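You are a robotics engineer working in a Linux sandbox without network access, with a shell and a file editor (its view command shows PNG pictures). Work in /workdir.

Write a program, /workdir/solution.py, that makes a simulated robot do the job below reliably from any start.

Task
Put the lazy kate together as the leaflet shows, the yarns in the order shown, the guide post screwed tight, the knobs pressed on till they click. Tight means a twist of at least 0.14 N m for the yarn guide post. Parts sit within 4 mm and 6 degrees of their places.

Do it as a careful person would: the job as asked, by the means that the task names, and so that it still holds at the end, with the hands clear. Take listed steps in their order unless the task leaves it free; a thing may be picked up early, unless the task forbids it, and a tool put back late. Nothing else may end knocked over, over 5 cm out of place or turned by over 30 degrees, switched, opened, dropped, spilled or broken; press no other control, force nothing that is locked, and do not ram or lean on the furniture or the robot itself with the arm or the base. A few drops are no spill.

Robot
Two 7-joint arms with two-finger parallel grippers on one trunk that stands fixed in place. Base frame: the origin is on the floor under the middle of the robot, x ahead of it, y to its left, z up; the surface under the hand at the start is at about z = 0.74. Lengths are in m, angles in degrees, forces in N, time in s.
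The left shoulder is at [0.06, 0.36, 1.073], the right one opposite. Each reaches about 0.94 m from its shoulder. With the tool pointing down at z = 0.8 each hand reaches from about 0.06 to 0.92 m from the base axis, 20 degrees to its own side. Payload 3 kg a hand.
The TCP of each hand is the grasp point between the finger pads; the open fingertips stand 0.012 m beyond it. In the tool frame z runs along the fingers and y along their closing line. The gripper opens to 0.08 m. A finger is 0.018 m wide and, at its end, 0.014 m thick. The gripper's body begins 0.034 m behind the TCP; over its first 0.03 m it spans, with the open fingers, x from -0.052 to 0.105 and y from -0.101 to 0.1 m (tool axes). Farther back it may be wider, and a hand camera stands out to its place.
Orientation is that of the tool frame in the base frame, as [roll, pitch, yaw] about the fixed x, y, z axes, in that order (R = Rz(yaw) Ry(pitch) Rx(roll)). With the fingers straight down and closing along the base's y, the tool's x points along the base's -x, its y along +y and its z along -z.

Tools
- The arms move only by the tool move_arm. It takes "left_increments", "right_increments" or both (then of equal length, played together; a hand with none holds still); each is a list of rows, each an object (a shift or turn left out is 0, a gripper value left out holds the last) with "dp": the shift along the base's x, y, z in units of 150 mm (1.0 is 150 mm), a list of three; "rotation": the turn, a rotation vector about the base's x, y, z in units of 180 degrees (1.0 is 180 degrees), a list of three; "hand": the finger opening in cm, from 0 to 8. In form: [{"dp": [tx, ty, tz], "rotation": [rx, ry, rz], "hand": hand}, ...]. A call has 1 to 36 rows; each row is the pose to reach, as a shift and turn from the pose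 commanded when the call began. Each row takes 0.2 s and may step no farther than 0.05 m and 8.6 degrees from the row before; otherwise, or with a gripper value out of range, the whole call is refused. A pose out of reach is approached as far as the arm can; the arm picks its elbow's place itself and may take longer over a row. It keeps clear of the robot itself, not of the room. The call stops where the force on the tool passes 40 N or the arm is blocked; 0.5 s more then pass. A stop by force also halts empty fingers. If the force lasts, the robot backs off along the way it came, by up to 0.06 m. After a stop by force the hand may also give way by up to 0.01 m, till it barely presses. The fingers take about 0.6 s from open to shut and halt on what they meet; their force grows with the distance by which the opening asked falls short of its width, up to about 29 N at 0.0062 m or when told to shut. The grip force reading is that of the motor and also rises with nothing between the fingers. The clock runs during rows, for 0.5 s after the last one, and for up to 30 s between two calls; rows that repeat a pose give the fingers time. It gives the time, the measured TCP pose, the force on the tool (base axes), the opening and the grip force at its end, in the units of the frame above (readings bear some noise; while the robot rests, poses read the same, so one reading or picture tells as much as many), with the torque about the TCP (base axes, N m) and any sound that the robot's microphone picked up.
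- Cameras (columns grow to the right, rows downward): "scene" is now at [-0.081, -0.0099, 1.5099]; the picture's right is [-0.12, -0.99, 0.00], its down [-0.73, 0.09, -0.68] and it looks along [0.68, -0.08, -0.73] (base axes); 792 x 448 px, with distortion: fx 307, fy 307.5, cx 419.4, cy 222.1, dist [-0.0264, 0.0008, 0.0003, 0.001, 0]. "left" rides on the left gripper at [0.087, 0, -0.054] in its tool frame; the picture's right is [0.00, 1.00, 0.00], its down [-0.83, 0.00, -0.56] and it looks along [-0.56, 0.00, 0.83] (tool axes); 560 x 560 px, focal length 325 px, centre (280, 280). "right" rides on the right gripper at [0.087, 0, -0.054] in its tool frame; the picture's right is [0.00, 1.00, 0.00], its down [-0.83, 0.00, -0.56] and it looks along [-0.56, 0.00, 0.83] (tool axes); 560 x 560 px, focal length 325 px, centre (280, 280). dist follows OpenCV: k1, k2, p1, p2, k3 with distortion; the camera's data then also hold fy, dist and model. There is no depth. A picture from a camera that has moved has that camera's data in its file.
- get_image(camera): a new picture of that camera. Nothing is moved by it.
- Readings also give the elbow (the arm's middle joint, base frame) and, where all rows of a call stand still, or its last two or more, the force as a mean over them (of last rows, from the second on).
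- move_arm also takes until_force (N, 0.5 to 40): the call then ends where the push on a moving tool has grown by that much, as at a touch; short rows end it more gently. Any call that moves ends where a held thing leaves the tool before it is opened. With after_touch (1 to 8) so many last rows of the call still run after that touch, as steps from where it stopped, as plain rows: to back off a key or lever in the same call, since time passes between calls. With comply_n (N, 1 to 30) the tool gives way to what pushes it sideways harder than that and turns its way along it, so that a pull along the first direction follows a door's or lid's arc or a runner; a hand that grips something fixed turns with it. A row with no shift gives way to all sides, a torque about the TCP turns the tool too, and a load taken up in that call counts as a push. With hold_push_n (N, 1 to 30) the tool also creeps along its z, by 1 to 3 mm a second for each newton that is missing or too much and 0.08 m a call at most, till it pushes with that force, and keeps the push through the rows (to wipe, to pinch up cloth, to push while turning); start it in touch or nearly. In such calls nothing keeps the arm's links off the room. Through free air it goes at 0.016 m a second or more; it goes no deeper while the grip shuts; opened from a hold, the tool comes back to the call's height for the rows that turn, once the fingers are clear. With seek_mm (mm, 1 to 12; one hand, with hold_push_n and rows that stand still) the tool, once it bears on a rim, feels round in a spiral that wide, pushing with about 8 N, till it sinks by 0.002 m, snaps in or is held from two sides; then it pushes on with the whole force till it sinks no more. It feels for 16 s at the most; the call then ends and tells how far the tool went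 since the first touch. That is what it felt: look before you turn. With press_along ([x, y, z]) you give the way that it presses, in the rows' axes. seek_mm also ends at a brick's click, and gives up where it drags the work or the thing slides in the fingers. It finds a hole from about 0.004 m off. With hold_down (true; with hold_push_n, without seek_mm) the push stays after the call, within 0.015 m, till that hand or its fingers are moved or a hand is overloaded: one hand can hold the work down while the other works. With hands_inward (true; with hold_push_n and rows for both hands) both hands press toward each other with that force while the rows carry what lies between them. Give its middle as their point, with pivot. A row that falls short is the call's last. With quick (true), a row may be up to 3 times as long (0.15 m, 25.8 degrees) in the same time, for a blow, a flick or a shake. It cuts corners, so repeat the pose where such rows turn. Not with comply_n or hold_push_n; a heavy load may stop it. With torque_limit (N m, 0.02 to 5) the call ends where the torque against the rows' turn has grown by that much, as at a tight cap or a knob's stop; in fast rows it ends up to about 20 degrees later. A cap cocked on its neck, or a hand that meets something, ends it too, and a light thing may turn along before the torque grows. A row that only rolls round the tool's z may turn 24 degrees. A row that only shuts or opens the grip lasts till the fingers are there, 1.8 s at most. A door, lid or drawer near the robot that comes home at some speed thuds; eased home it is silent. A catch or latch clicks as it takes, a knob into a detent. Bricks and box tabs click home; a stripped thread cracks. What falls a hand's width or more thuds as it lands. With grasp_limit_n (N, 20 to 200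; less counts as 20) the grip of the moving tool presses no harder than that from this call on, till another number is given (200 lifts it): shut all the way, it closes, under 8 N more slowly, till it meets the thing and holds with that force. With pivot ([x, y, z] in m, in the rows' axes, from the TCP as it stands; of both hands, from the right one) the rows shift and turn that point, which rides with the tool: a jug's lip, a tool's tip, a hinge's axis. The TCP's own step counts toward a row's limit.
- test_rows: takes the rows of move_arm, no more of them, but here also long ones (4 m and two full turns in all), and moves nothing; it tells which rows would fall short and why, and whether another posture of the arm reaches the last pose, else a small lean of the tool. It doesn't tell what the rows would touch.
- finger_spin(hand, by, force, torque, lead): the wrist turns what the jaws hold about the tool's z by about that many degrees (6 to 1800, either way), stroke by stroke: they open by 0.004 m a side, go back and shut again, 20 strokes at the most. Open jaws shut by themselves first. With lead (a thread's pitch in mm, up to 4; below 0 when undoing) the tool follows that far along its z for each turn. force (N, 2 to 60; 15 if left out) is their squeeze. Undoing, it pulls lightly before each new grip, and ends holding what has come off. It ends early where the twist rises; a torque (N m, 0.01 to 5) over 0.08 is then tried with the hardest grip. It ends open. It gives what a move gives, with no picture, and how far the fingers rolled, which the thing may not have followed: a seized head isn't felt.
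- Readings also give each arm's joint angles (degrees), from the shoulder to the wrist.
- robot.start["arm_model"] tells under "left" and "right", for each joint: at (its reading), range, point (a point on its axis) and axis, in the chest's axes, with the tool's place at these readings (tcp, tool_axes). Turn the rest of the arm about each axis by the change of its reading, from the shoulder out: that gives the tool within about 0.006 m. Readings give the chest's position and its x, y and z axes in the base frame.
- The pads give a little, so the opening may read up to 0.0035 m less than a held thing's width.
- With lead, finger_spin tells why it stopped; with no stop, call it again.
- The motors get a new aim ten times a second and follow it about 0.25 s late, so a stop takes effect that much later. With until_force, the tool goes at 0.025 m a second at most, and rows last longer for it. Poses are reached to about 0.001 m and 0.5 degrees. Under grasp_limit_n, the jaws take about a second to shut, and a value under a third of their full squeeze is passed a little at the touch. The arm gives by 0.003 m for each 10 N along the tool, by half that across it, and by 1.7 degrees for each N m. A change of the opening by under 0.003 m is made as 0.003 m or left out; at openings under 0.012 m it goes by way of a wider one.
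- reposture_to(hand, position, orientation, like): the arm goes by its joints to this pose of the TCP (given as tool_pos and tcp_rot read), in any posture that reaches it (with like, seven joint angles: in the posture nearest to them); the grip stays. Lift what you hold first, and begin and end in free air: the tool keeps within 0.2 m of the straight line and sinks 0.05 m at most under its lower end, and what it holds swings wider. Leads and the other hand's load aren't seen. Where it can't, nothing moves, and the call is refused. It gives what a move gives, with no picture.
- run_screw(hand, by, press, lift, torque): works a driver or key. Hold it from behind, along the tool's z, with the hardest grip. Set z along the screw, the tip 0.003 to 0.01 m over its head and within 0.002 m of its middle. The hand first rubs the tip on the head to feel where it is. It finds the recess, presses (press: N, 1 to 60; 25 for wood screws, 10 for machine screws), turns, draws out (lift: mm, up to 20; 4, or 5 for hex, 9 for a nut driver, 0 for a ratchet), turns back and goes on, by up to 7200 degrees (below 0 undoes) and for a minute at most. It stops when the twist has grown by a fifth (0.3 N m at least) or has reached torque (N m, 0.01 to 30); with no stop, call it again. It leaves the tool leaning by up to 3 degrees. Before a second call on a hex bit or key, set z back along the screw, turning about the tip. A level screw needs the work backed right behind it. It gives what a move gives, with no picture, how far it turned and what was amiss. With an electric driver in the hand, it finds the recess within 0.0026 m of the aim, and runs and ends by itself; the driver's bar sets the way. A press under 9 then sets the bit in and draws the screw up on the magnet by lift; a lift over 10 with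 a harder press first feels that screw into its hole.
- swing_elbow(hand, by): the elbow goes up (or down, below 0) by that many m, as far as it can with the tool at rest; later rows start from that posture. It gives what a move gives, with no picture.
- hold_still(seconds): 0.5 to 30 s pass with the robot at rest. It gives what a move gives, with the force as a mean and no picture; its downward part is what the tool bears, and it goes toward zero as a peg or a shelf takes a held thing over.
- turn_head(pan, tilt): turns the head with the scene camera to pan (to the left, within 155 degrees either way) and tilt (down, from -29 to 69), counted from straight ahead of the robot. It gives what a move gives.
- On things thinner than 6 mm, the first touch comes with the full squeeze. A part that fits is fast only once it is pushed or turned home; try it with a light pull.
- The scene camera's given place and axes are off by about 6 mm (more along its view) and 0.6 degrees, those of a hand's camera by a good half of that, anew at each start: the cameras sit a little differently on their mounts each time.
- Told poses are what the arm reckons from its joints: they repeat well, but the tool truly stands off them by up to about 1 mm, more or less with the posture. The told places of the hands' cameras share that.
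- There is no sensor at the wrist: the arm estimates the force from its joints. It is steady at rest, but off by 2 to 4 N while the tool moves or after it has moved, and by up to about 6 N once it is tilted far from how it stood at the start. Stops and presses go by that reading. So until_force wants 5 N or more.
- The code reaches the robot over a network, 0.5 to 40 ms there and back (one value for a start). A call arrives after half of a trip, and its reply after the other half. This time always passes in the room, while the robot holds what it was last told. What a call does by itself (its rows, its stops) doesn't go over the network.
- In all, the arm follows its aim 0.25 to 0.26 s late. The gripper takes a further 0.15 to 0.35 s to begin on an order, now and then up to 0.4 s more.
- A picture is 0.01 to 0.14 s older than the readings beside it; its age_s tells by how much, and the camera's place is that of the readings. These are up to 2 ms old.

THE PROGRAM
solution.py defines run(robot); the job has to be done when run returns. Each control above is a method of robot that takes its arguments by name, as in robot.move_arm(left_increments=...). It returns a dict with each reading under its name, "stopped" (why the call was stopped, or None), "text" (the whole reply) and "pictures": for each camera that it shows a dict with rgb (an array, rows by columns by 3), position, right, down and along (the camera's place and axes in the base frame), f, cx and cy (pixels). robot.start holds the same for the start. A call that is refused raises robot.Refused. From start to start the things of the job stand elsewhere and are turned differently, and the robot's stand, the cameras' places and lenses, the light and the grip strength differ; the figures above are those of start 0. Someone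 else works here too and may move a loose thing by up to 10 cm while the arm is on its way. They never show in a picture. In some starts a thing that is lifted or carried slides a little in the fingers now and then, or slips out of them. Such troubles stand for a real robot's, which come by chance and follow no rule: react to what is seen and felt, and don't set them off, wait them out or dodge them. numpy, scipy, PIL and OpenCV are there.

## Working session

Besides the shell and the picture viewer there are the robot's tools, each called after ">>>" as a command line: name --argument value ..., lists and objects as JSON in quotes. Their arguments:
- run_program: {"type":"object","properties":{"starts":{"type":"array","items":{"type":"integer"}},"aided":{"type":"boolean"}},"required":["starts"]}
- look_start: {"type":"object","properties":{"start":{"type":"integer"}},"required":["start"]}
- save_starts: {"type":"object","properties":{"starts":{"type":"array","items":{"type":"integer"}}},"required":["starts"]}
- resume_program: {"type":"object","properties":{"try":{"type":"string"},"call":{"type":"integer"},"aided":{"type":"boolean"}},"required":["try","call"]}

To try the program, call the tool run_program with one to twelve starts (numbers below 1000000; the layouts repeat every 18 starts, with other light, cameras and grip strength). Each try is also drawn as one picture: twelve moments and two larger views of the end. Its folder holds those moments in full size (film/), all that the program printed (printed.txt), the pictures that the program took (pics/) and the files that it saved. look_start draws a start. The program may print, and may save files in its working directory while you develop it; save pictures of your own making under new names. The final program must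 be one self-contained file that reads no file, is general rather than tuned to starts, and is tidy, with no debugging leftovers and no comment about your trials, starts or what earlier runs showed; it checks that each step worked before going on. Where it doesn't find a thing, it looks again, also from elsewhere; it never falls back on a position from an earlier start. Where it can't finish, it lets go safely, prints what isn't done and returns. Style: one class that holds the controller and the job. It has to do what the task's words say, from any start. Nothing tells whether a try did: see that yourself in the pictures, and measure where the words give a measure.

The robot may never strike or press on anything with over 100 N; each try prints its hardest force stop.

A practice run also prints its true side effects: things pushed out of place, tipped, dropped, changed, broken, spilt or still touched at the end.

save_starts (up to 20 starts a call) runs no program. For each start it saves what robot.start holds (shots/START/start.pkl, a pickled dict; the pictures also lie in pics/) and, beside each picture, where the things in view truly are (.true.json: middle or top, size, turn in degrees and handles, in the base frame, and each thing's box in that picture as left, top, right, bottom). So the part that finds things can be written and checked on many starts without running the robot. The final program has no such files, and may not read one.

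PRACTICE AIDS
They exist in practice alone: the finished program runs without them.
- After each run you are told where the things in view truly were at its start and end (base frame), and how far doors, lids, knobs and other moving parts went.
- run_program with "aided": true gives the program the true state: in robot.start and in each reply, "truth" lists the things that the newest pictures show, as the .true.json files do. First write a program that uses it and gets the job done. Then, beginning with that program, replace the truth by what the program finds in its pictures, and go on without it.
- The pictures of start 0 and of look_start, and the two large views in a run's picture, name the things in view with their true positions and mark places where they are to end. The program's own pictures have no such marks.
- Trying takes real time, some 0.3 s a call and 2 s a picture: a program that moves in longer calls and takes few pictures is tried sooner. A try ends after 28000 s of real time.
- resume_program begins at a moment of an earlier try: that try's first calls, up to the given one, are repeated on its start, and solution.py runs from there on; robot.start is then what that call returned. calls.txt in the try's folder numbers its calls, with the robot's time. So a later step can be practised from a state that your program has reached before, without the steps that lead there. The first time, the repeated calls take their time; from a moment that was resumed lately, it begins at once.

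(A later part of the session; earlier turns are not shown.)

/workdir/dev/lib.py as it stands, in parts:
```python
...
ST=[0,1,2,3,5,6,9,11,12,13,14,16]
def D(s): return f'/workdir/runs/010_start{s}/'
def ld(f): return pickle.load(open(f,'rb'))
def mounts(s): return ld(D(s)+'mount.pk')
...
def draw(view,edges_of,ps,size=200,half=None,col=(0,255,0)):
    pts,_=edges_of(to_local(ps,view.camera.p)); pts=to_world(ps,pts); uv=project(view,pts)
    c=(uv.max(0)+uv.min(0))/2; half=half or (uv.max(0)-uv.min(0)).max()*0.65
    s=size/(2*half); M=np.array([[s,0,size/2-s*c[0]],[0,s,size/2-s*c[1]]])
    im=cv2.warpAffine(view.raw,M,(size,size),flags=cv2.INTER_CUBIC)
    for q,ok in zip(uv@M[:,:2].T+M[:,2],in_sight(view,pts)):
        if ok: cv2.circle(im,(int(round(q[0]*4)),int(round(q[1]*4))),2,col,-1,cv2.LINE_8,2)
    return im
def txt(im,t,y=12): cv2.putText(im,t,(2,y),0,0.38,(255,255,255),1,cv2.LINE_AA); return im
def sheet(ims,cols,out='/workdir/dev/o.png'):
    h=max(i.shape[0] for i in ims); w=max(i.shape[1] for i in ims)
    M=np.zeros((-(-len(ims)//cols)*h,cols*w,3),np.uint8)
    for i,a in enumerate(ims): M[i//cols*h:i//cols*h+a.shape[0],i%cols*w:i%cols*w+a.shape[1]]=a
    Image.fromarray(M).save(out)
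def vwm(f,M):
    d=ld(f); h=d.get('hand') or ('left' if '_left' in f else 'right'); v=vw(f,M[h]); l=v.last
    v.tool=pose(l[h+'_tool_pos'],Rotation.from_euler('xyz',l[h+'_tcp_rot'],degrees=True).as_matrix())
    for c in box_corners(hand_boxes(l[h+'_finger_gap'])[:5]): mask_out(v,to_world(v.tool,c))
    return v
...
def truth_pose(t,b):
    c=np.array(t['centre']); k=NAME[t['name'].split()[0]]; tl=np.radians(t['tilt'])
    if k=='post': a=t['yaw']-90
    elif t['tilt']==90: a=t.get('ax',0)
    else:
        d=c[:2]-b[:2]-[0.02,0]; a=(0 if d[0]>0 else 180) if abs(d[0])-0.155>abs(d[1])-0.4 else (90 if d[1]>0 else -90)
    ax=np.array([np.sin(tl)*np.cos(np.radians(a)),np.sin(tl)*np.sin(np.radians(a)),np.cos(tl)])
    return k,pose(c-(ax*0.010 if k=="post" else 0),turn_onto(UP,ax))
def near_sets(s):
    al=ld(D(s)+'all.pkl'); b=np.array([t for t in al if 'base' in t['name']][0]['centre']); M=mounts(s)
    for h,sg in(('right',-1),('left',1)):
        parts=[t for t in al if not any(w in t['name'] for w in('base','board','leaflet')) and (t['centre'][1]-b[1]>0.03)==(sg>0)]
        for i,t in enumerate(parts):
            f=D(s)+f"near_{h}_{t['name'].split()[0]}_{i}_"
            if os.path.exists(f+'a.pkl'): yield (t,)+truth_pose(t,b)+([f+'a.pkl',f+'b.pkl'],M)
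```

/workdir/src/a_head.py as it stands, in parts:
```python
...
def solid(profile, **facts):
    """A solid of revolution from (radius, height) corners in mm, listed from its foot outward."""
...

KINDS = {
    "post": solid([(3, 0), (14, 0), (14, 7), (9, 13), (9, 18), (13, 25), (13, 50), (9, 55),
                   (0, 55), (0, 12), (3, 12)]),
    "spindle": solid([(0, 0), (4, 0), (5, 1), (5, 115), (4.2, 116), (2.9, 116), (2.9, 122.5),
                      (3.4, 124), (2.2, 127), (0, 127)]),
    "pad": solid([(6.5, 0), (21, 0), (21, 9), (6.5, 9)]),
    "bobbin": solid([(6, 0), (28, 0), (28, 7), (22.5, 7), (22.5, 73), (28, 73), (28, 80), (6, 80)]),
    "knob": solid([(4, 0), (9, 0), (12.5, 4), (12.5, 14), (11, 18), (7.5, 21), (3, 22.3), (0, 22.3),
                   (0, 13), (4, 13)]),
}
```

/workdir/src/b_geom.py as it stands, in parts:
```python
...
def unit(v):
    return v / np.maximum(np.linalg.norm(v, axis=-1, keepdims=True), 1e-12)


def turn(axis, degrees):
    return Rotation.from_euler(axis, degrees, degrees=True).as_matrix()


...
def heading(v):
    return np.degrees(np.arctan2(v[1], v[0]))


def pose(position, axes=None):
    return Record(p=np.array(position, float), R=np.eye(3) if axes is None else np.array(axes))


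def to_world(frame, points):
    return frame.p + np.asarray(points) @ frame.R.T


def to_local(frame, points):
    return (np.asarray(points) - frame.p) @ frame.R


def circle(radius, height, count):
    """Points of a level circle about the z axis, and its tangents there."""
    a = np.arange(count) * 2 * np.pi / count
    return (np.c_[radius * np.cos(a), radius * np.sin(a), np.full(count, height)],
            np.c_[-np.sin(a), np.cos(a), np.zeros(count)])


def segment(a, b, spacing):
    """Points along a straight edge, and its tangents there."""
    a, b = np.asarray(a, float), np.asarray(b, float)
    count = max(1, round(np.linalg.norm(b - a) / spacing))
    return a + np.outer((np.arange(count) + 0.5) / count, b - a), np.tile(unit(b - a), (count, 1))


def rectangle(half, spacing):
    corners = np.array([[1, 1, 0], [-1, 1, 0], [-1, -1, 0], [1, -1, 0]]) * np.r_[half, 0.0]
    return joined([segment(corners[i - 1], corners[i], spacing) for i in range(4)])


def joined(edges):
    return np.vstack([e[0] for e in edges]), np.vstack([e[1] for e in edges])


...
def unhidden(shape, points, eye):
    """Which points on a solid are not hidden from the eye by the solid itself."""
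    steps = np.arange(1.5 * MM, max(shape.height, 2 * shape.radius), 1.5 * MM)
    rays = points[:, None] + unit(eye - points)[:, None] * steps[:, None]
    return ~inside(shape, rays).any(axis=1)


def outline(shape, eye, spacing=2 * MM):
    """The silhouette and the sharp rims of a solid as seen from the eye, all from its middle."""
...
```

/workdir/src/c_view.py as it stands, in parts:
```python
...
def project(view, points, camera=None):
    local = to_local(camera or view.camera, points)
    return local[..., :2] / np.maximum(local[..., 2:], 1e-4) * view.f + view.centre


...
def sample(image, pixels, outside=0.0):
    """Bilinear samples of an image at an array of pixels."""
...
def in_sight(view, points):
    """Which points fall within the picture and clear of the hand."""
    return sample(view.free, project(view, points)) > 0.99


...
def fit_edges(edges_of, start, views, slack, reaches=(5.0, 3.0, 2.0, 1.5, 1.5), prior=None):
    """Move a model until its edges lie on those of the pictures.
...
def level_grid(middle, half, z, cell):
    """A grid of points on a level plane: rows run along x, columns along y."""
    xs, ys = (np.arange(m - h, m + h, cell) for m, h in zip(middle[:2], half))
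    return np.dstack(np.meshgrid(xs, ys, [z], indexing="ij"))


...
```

View /workdir/dev/o.png

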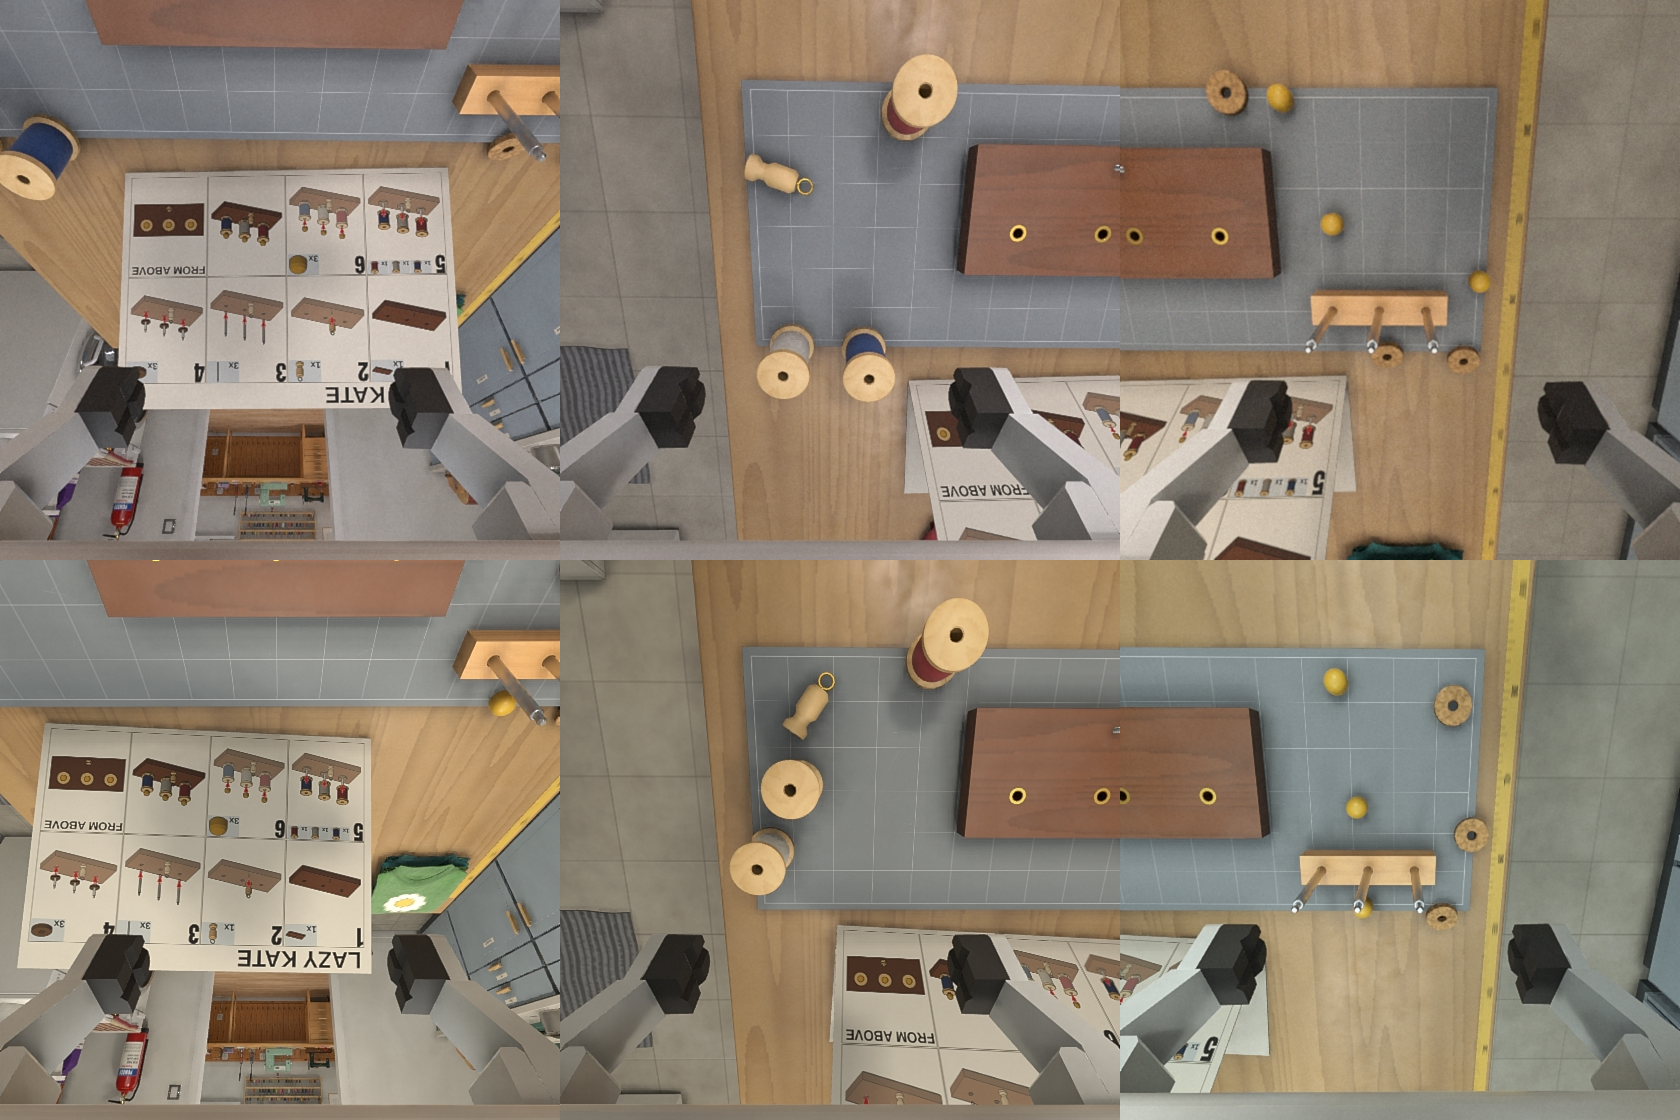

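```bash
cd /workdir; python3 - <<'E'
s=open('src/a_head.py').read()
i=s.index('KINDS = {')
s=s[:i]+'''KINDS = {
    "post": solid([(3, 0), (13.8, 0), (13.8, 7.8), (9.2, 13.8), (9.2, 19.6), (13, 25.6), (13, 49.8),
                   (8.4, 55), (0, 55), (0, 12), (3, 12)]),
    "spindle": solid([(0, 0), (4, 0), (5, 1), (5, 115), (3.4, 116), (2.7, 116), (2.7, 122.5),
                      (3.6, 124.6), (2.2, 127), (0, 127)]),
    "pad": solid([(5.6, 0), (21, 0), (21, 6.5), (5.6, 6.5)]),
    "bobbin": solid([(5.5, 0), (28, 0), (28, 7.3), (23.6, 7.3), (23.6, 69.5), (28, 69.5), (28, 76.8),
                     (5.5, 76.8)]),
    "knob": solid([(4, 0), (8.4, 0), (12.1, 2.8), (12.1, 13.8), (10.6, 18), (8.3, 20.5), (3.2, 22.3),
                   (0, 22.3), (0, 13), (4, 13)]),
}
'''
open('src/a_head.py','w').write(s)
E
cat > /tmp/a.py <<'E'
exec(open('/workdir/dev/lib.py').read())
ims=[]
for s in [0,9,6]:
  for t,k,ps,fs,M in near_sets(s):
    if k=='spindle' and s: continue
    v=[vwm(f,M) for f in fs]
    e=lambda eye: outline(KINDS[k],eye)
    if len(ims)<48 and (k!='bobbin' or s==0) :
      for u in v: ims.append(txt(draw(u,e,ps,200,col=(0,255,0)) if 0 else draw(u,lambda eye:(e(eye)[0][::12],None),ps,200),f"{s} {k} {t['tilt']}"))
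sheet(ims,8)
E
python3 /tmp/a.py
```

```text
(no output)
```

View /workdir/dev/o.png

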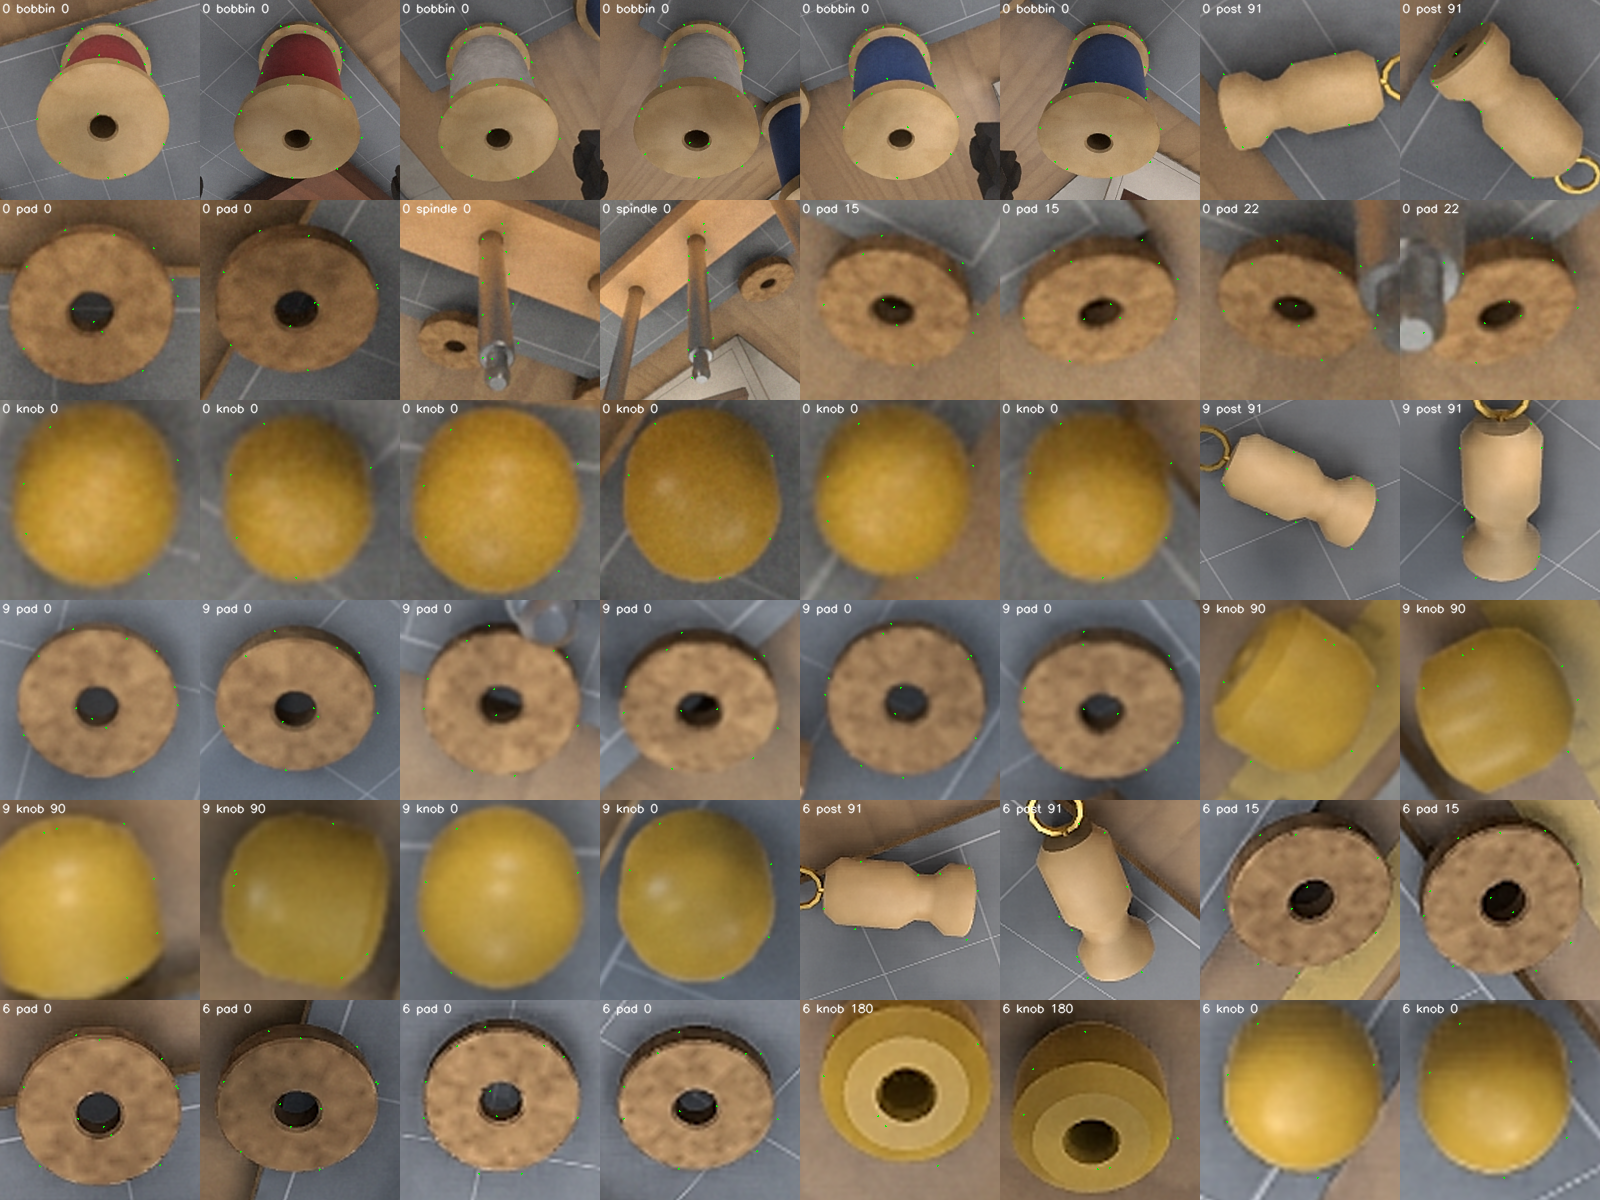

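```bash
cd /workdir; cat > /tmp/a.py <<'E'
exec(open('/workdir/dev/lib.py').read())
import collections
S=collections.defaultdict(list)
def chroma(rgb):
    l=np.log(rgb+1.0); return np.stack([l[...,0]-l[...,1],l[...,1]-l[...,2],l.mean(-1)],-1)
for s in ST:
  M=mounts(s); al=ld(D(s)+'all.pkl'); b=np.array([t for t in al if 'base' in t['name']][0]['centre'])
  for f in sorted(glob.glob(D(s)+'sur*.pkl')+glob.glob(D(s)+'near*_a.pkl')):
    v=vwm(f,M)
    g=level_grid(b+[0.02,0,0],[0.15,0.39],0.748,0.005).reshape(-1,3); g=g[(np.abs(g-b)[:,:2]>[0.09,0.17]).any(1)]
    g=g[in_sight(v,g)]
    if len(g)<100: continue
    c=chroma(sample(v.rgb,project(v,g))); c=c[c[:,0]+c[:,1]<np.percentile(c[:,0]+c[:,1],50)+0.1]; w=np.median(c,0)
    if 'sur' in f and '_1' in f: print(s,f.split('/')[-1],w.round(2))
    S['board'].append(w)
    def add(n,p):
        p=np.atleast_2d(p); p=p[in_sight(v,p)]
        if len(p): S[n].append(np.median(chroma(sample(v.rgb,project(v,p))),0)-w)
    add('base',level_grid(b,[.05,.12],.778,.01).reshape(-1,3))
    add('table',level_grid(b+[-.17,0,0],[.02,.4],.74,.01).reshape(-1,3))
    add('rack',level_grid(b+[.11,.27,0],[.012,.07],.774,.004).reshape(-1,3))
    for t in al:
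        if any(x in t['name'] for x in('base','board','leaflet','spindle')): continue
        k,ps=truth_pose(t,b)
        if np.linalg.norm(ps.p-v.camera.p)>0.5: continue
        if k=='pad': add(k,to_world(ps,circle(.014,.003,12)[0])); add('padhole',to_world(ps,circle(.002,.003,6)[0]))
        elif k=='bobbin':
            add(k,to_world(ps,circle(.017,.038,12)[0]))
            e=to_local(ps,v.camera.p); q=np.vstack([circle(.0242,h,24)[0] for h in np.arange(-.025,.026,.005)]); q=q[unhidden(KINDS[k],q,e)&((q*[1,1,0]*unit(e-q)).sum(1)>0.005)]
            if len(q)>5: add(t['name'],to_world(ps,q))
        else: add(k,to_world(ps,circle(.005,0,8)[0]))
for k,a in S.items():
    a=np.array(a); print(k,len(a),[np.percentile(a[:,i],[2,16,50,84,98]).round(2).tolist() for i in range(3)])
E
python3 /tmp/a.py
```

```text
0 sur_left_1.pkl [0.   0.02 4.82]
0 sur_right_1.pkl [-0.01 -0.03  4.89]
1 sur_left_1.pkl [-0.08 -0.02  4.78]
1 sur_right_1.pkl [-0.07 -0.01  4.8 ]
2 sur_left_1.pkl [ 0.04 -0.01  5.01]
2 sur_right_1.pkl [-0.03 -0.03  4.99]
3 sur_left_1.pkl [-0.06 -0.04  4.93]
3 sur_right_1.pkl [-0.07 -0.06  4.85]
5 sur_left_1.pkl [-0.05 -0.04  5.04]
5 sur_right_1.pkl [-0.02 -0.03  4.67]
6 sur_left_1.pkl [-0.03 -0.06  4.97]
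6 sur_right_1.pkl [-0.01 -0.03  4.95]
9 sur_left_1.pkl [-0.05 -0.07  4.93]
9 sur_right_1.pkl [-0.02 -0.04  4.73]
11 sur_left_1.pkl [-0.02  0.02  4.82]
11 sur_right_1.pkl [-0.02  0.03  4.57]
12 sur_left_1.pkl [-0.08 -0.01  4.94]
12 sur_right_1.pkl [-0.01  0.03  4.86]
13 sur_left_1.pkl [-0.07 -0.01  4.74]
13 sur_right_1.pkl [-0.07 -0.02  4.77]
14 sur_left_1.pkl [-0.03  0.05  4.98]
14 sur_right_1.pkl [0.02 0.05 4.99]
16 sur_left_1.pkl [-0.    0.08  4.74]
16 sur_right_1.pkl [0.01 0.05 4.78]
board 180 [[-0.09, -0.07, -0.03, 0.0, 0.04], [-0.07, -0.04, -0.01, 0.03, 0.07], [4.55, 4.67, 4.8, 4.93, 5.02]]
base 106 [[0.28, 0.32, 0.36, 0.4, 0.42], [0.18, 0.21, 0.24, 0.29, 0.32], [-0.41, -0.33, -0.23, -0.14, -0.06]]
table 123 [[0.21, 0.22, 0.23, 0.25, 0.26], [0.29, 0.3, 0.33, 0.34, 0.36], [-0.2, -0.06, 0.02, 0.09, 0.13]]
pad 219 [[0.25, 0.26, 0.28, 0.29, 0.3], [0.34, 0.39, 0.41, 0.42, 0.44], [-0.22, -0.11, -0.03, 0.04, 0.1]]
padhole 212 [[0.0, 0.05, 0.2, 0.36, 0.44], [-0.0, 0.04, 0.21, 0.55, 0.73], [-1.86, -1.48, -1.07, -0.84, -0.3]]
knob 207 [[0.2, 0.24, 0.25, 0.26, 0.28], [0.45, 0.79, 0.84, 0.9, 0.98], [-0.27, -0.12, 0.03, 0.08, 0.15]]
rack 97 [[0.24, 0.26, 0.28, 0.29, 0.3], [0.29, 0.33, 0.37, 0.4, 0.43], [0.12, 0.18, 0.23, 0.3, 0.39]]
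bobbin 128 [[0.15, 0.19, 0.2, 0.21, 0.23], [0.29, 0.32, 0.34, 0.37, 0.38], [0.11, 0.23, 0.32, 0.39, 0.54]]
white yarn bobbin 65 [[0.03, 0.06, 0.08, 0.11, 0.13], [0.02, 0.06, 0.09, 0.11, 0.14], [-0.31, -0.18, 0.01, 0.21, 0.47]]
blue yarn bobbin 59 [[-0.26, -0.23, -0.15, -0.08, 0.12], [-0.44, -0.41, -0.34, -0.25, -0.09], [-1.03, -0.89, -0.65, -0.44, -0.05]]
red yarn bobbin 63 [[0.66, 0.73, 0.88, 1.03, 1.13], [-0.07, -0.02, 0.02, 0.07, 0.12], [-1.11, -0.9, -0.65, -0.46, -0.3]]
post 47 [[0.17, 0.2, 0.21, 0.22, 0.24], [0.32, 0.33, 0.36, 0.38, 0.39], [0.07, 0.19, 0.25, 0.32, 0.36]]
```

```bash
cd /workdir; cat > /tmp/a.py <<'E'
exec(open('/workdir/dev/lib.py').read())
im=ld(D(12)+'sur_left_1.pkl')['pic']['rgb']
print(im.dtype, im[150:160,280:290].mean((0,1)), im[30:40,200:210].mean((0,1)), im[200:210,60:70].mean((0,1)), im[244:250,232:238].mean((0,1)))
E
python3 /tmp/a.py
```

```text
uint8 [132.22 144.56 145.04] [181.1  159.35 121.62] [134.79  99.03  75.82] [215.94444444 187.61111111  92.19444444]
```

```bash
cd /workdir; cat > /tmp/a.py <<'E'
exec(open('/workdir/dev/lib.py').read())
ims=[]
for s in ST:
  M=mounts(s); al=ld(D(s)+'all.pkl'); b=np.array([t for t in al if 'base' in t['name']][0]['centre'])
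  t=[t for t in al if 'leaf' in t['name']][0]
  v=vwm(D(s)+'leaf.pkl',{'right':M['right'],'left':M['right']})
  vs=[v,vwm(D(s)+'first.pkl',M),vwm(D(s)+'sur_right_0.pkl',M),vwm(D(s)+'sur_left_0.pkl',M)]
  Rz=turn('z',t['yaw']+90); R=Rz@turn('y',-63)
  st=pose(np.array(t['centre'])+Rz@[-0.029,0,0],R)
  W=[0.1485,0.21]
  ps=fit_edges(lambda e:rectangle(W,0.004),st,vs,(np.eye(3),[.01,.01,.005,1,3,3]),(10,8,5,3,2,1.5,1.5))
  print(s,t['centre'],t['yaw'],(ps.p-b).round(4),ps.p[2].round(4),Rotation.from_matrix(ps.R).as_euler('xyz',degrees=True).round(1),round(ps.score,2))
  g=level_grid([0,0],[.16,.22],0,0.0005)[::-1,::-1]
  ims.append(sample(v.raw,project(v,to_world(ps,g))))
sheet(ims[:4],2)
E
python3 /tmp/a.py
```

```text
0 [0.99, -0.004, 0.873] -88.0 [0.2917 0.0152 0.1035] 0.8735 [ -0.3 -60.    2.5] 0.54
1 [0.917, -0.022, 0.873] -89.0 [ 0.2692 -0.0012  0.1043] 0.8743 [  0.2 -59.9   0.7] 0.62
2 [0.883, 0.068, 0.873] -94.0 [0.2844 0.0385 0.1066] 0.8766 [ -0.6 -59.9  -4.2] 0.63
3 [0.941, -0.211, 0.873] -89.0 [ 0.2918 -0.0424  0.1045] 0.8745 [  1.5 -59.5   0.2] 0.62
5 [0.931, -0.148, 0.873] -87.0 [ 0.2823 -0.0302  0.1021] 0.8721 [  0.3 -60.2   2.9] 0.68
6 [0.884, -0.02, 0.873] -90.0 [ 0.2854 -0.0008  0.1044] 0.8744 [  0.4 -60.2  -0.4] 0.6
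9 [0.879, -0.042, 0.873] -90.0 [ 0.2808 -0.024   0.1064] 0.8764 [  2.  -59.4  -1.3] 0.6
11 [0.888, -0.12, 0.873] -92.0 [ 2.876e-01 -1.000e-04  1.077e-01] 0.8777 [ -1.  -60.   -1.8] 0.46
12 [0.982, -0.212, 0.873] -93.0 [ 0.2834 -0.0912  0.105 ] 0.875 [  1.4 -59.8  -3.9] 0.61
13 [0.891, -0.043, 0.873] -90.0 [0.2932 0.0268 0.1037] 0.8737 [  0.3 -60.1   0.4] 0.68
14 [0.892, 0.062, 0.873] -93.0 [0.2923 0.0371 0.1051] 0.8751 [ -2.7 -60.1  -1.1] 0.55
16 [0.889, 0.033, 0.873] -89.0 [0.2891 0.054  0.1012] 0.8712 [ -1.  -59.7   1.7] 0.62
```

View /workdir/dev/o.png

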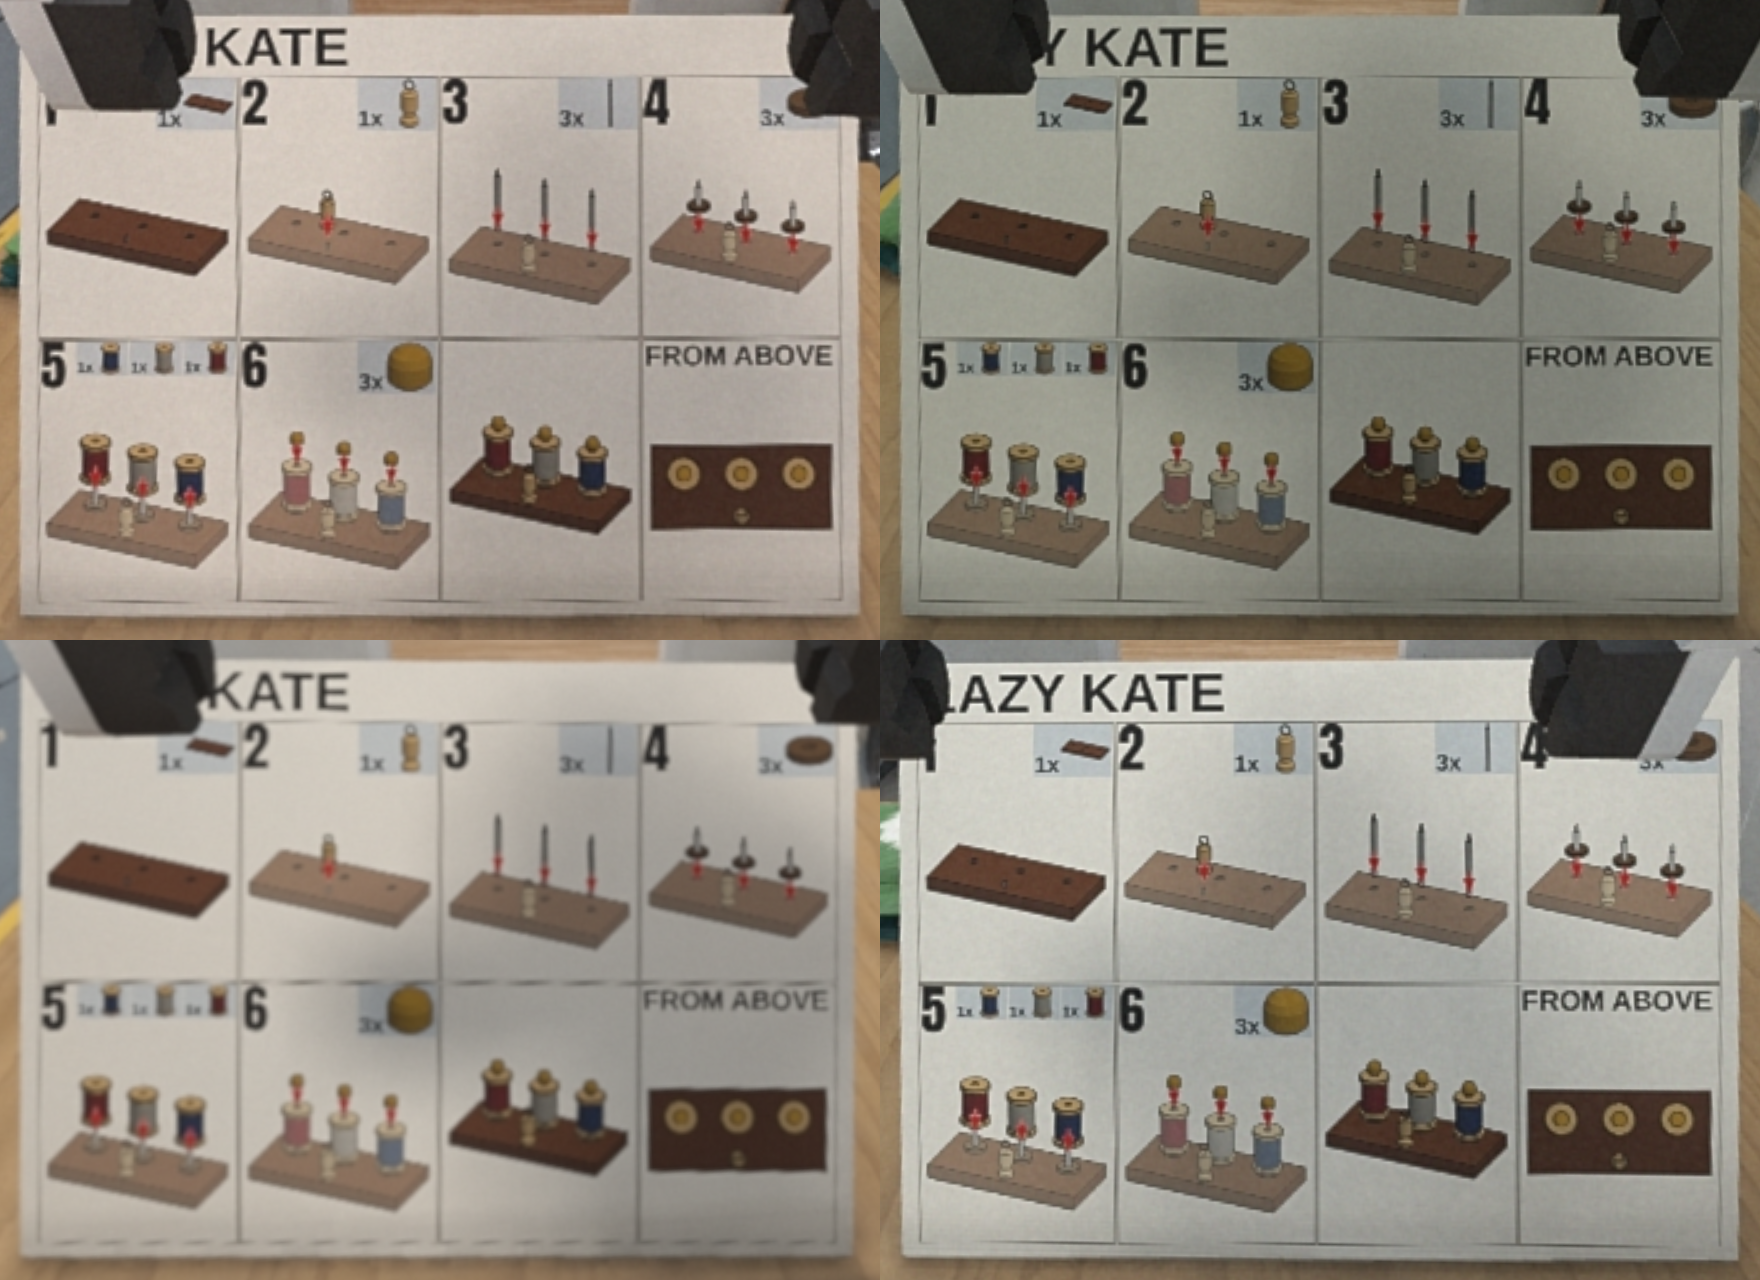

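```bash
cd /workdir; cat > /tmp/a.py <<'E'
exec(open('/workdir/dev/lib.py').read())
def base_of(s,M,h='right'):
    al=ld(D(s)+'all.pkl'); b=np.array([t for t in al if 'base' in t['name']][0]['centre'])
    vs=[vwm(D(s)+f'cal_{h}_{k}.pkl',M) for k in range(6)]
    e=lambda eye: joined([(circle(BUSH_RADIUS,0,48)[0]+q,circle(BUSH_RADIUS,0,48)[1]) for q in BUSHES])
    return fit_edges(e,pose([b[0],b[1],.7775]),vs,(np.eye(3),[.003,.003,.003,.01,.01,1])),vs
def side(bp,vs,a,b,z,n,zs=.00001):
    ps=fit_edges(lambda e:segment(np.r_[a,0],np.r_[b,0],.002),pose(bp.p+[0,0,z],bp.R),vs,(bp.R,[.003*n[0]+1e-6,.003*n[1]+1e-6,zs,.001,.001,.001]))
    d=to_local(bp,ps.p)+np.r_[a,0]; return (d[0 if n[0] else 1]*1000).round(1),(d[2]*1000).round(1),round(ps.score,2)
for s in ST[:8]:
  M=mounts(s); bp,vs=base_of(s,M,'left'); vs2=vs+[vwm(f,M) for f in glob.glob(D(s)+'sur_*')]
  vr=[vwm(f,M) for f in glob.glob(D(s)+'sur_left*')+glob.glob(D(s)+'near_left*')]
  print(s,bp.p.round(4),round(heading(bp.R[:,0]),2))
  print('  base',*[tuple(map(float,x)) for x in [side(bp,vs2,[-.07,-.14],[-.07,.14],0,(1,0),.002),side(bp,vs2,[.07,-.14],[.07,.14],0,(1,0),.002),side(bp,vs2,[-.06,.15],[.06,.15],0,(0,1),.002),side(bp,vs2,[-.06,-.15],[.06,-.15],0,(0,1),.002)]])
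  print('  rack',*[tuple(map(float,x)) for x in [side(bp,vr,[.092,.2],[.092,.34],-.0035,(1,0),.002),side(bp,vr,[.128,.2],[.128,.34],-.0035,(1,0),.002),side(bp,vr,[.095,.195],[.125,.195],-.0035,(0,1),.002),side(bp,vr,[.095,.345],[.125,.345],-.0035,(0,1),.002)]])
  vb=[vwm(f,M) for f in glob.glob(D(s)+'sur_*')]
  print('  board',*[tuple(map(float,x)) for x in [side(bp,vb,[-.135,-.39],[-.135,.39],-.0295,(1,0)),side(bp,vb,[.175,-.39],[.175,.39],-.0295,(1,0)),side(bp,vb,[-.13,.4],[.17,.4],-.0295,(0,1)),side(bp,vb,[-.13,-.4],[.17,-.4],-.0295,(0,1))]])
E
python3 /tmp/a.py
```

```text
0 [ 0.6762 -0.021   0.7768] -0.08
  base (-70.9, -0.5, 0.59) (69.2, -0.8, 0.63) (149.8, -0.4, 0.6) (-149.5, -0.5, 0.73)
  rack (91.0, -5.1, 0.68) (127.4, -4.6, 0.56) (189.8, -4.3, 0.62) (350.2, -4.3, 0.73)
  board (-135.0, -29.5, 0.36) (174.0, -29.5, 0.41) (399.4, -29.5, 0.62) (-399.1, -29.5, 0.44)
1 [ 0.6259 -0.019   0.7775] 0.12
  base (-70.9, -0.3, 0.66) (69.2, -1.0, 0.74) (150.0, -0.9, 0.75) (-150.1, -1.0, 0.77)
  rack (91.6, -4.8, 0.46) (127.4, -3.0, 0.57) (189.6, -3.7, 0.73) (349.8, -4.1, 0.72)
  board (-135.9, -29.5, 0.57) (173.2, -29.5, 0.7) (399.4, -29.5, 0.66) (-400.2, -29.5, 0.43)
2 [0.5768 0.0288 0.7779] -0.42
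  base (-70.9, -0.4, 0.6) (68.9, -0.6, 0.64) (149.7, -0.7, 0.7) (-149.7, -0.5, 0.72)
  rack (88.9, -4.0, 0.57) (125.4, -4.1, 0.49) (189.1, -5.1, 0.47) (350.5, -4.2, 0.59)
  board (-135.8, -29.5, 0.32) (173.0, -29.5, 0.57) (398.9, -29.5, 0.4) (-399.1, -29.5, 0.45)
3 [ 0.6261 -0.171   0.7763] -0.02
  base (-72.7, -3.8, 0.5) (69.0, -0.5, 0.67) (149.6, -0.3, 0.6) (-149.8, -0.9, 0.6)
  rack (90.4, -4.3, 0.52) (127.3, -4.5, 0.48) (189.5, -4.4, 0.48) (350.3, -4.9, 0.59)
  board (-136.9, -29.5, 0.45) (172.7, -29.5, 0.49) (398.6, -29.5, 0.6) (-400.4, -29.5, 0.67)
5 [ 0.6243 -0.1219  0.777 ] -0.11
  base (-70.9, -1.1, 0.68) (69.2, -0.9, 0.71) (150.3, -1.5, 0.59) (-148.3, 0.6, 0.58)
  rack (90.8, -4.6, 0.61) (127.4, -4.4, 0.55) (189.9, -4.0, 0.62) (350.5, -4.4, 0.68)
  board (-135.3, -29.5, 0.53) (173.7, -29.5, 0.62) (400.6, -29.5, 0.69) (-397.4, -29.5, 0.61)
6 [ 0.5745 -0.02    0.7772] -0.04
  base (-70.7, 0.2, 0.64) (69.1, -0.8, 0.7) (149.8, -0.3, 0.8) (-149.7, -0.4, 0.81)
  rack (90.9, -4.5, 0.79) (127.2, -4.5, 0.6) (189.7, -4.0, 0.71) (349.8, -4.4, 0.81)
  board (-135.4, -29.5, 0.42) (173.8, -29.5, 0.54) (399.2, -29.5, 0.6) (-398.8, -29.5, 0.55)
9 [ 0.5753 -0.0203  0.7777] 0.14
  base (-70.8, -0.7, 0.66) (69.2, -0.8, 0.69) (150.2, -1.4, 0.75) (-149.7, -0.6, 0.77)
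  rack (91.3, -4.0, 0.58) (127.4, -3.4, 0.61) (189.6, -4.4, 0.66) (350.0, -4.0, 0.64)
  board (-135.2, -29.5, 0.37) (174.0, -29.5, 0.52) (399.7, -29.5, 0.66) (-399.7, -29.5, 0.65)
11 [ 0.575  -0.1206  0.7776] -0.91
  base (-70.6, 0.1, 0.43) (69.4, -1.5, 0.46) (150.4, -1.9, 0.51) (-149.9, -0.7, 0.65)
  rack (87.0, -5.6, 0.19) (121.9, 4.1, 0.27) (191.6, -4.0, 0.31) (350.4, -6.0, 0.31)
  board (-133.2, -29.5, 0.16) (171.0, -29.5, 0.32) (399.0, -29.5, 0.46) (-400.9, -29.5, 0.43)
```

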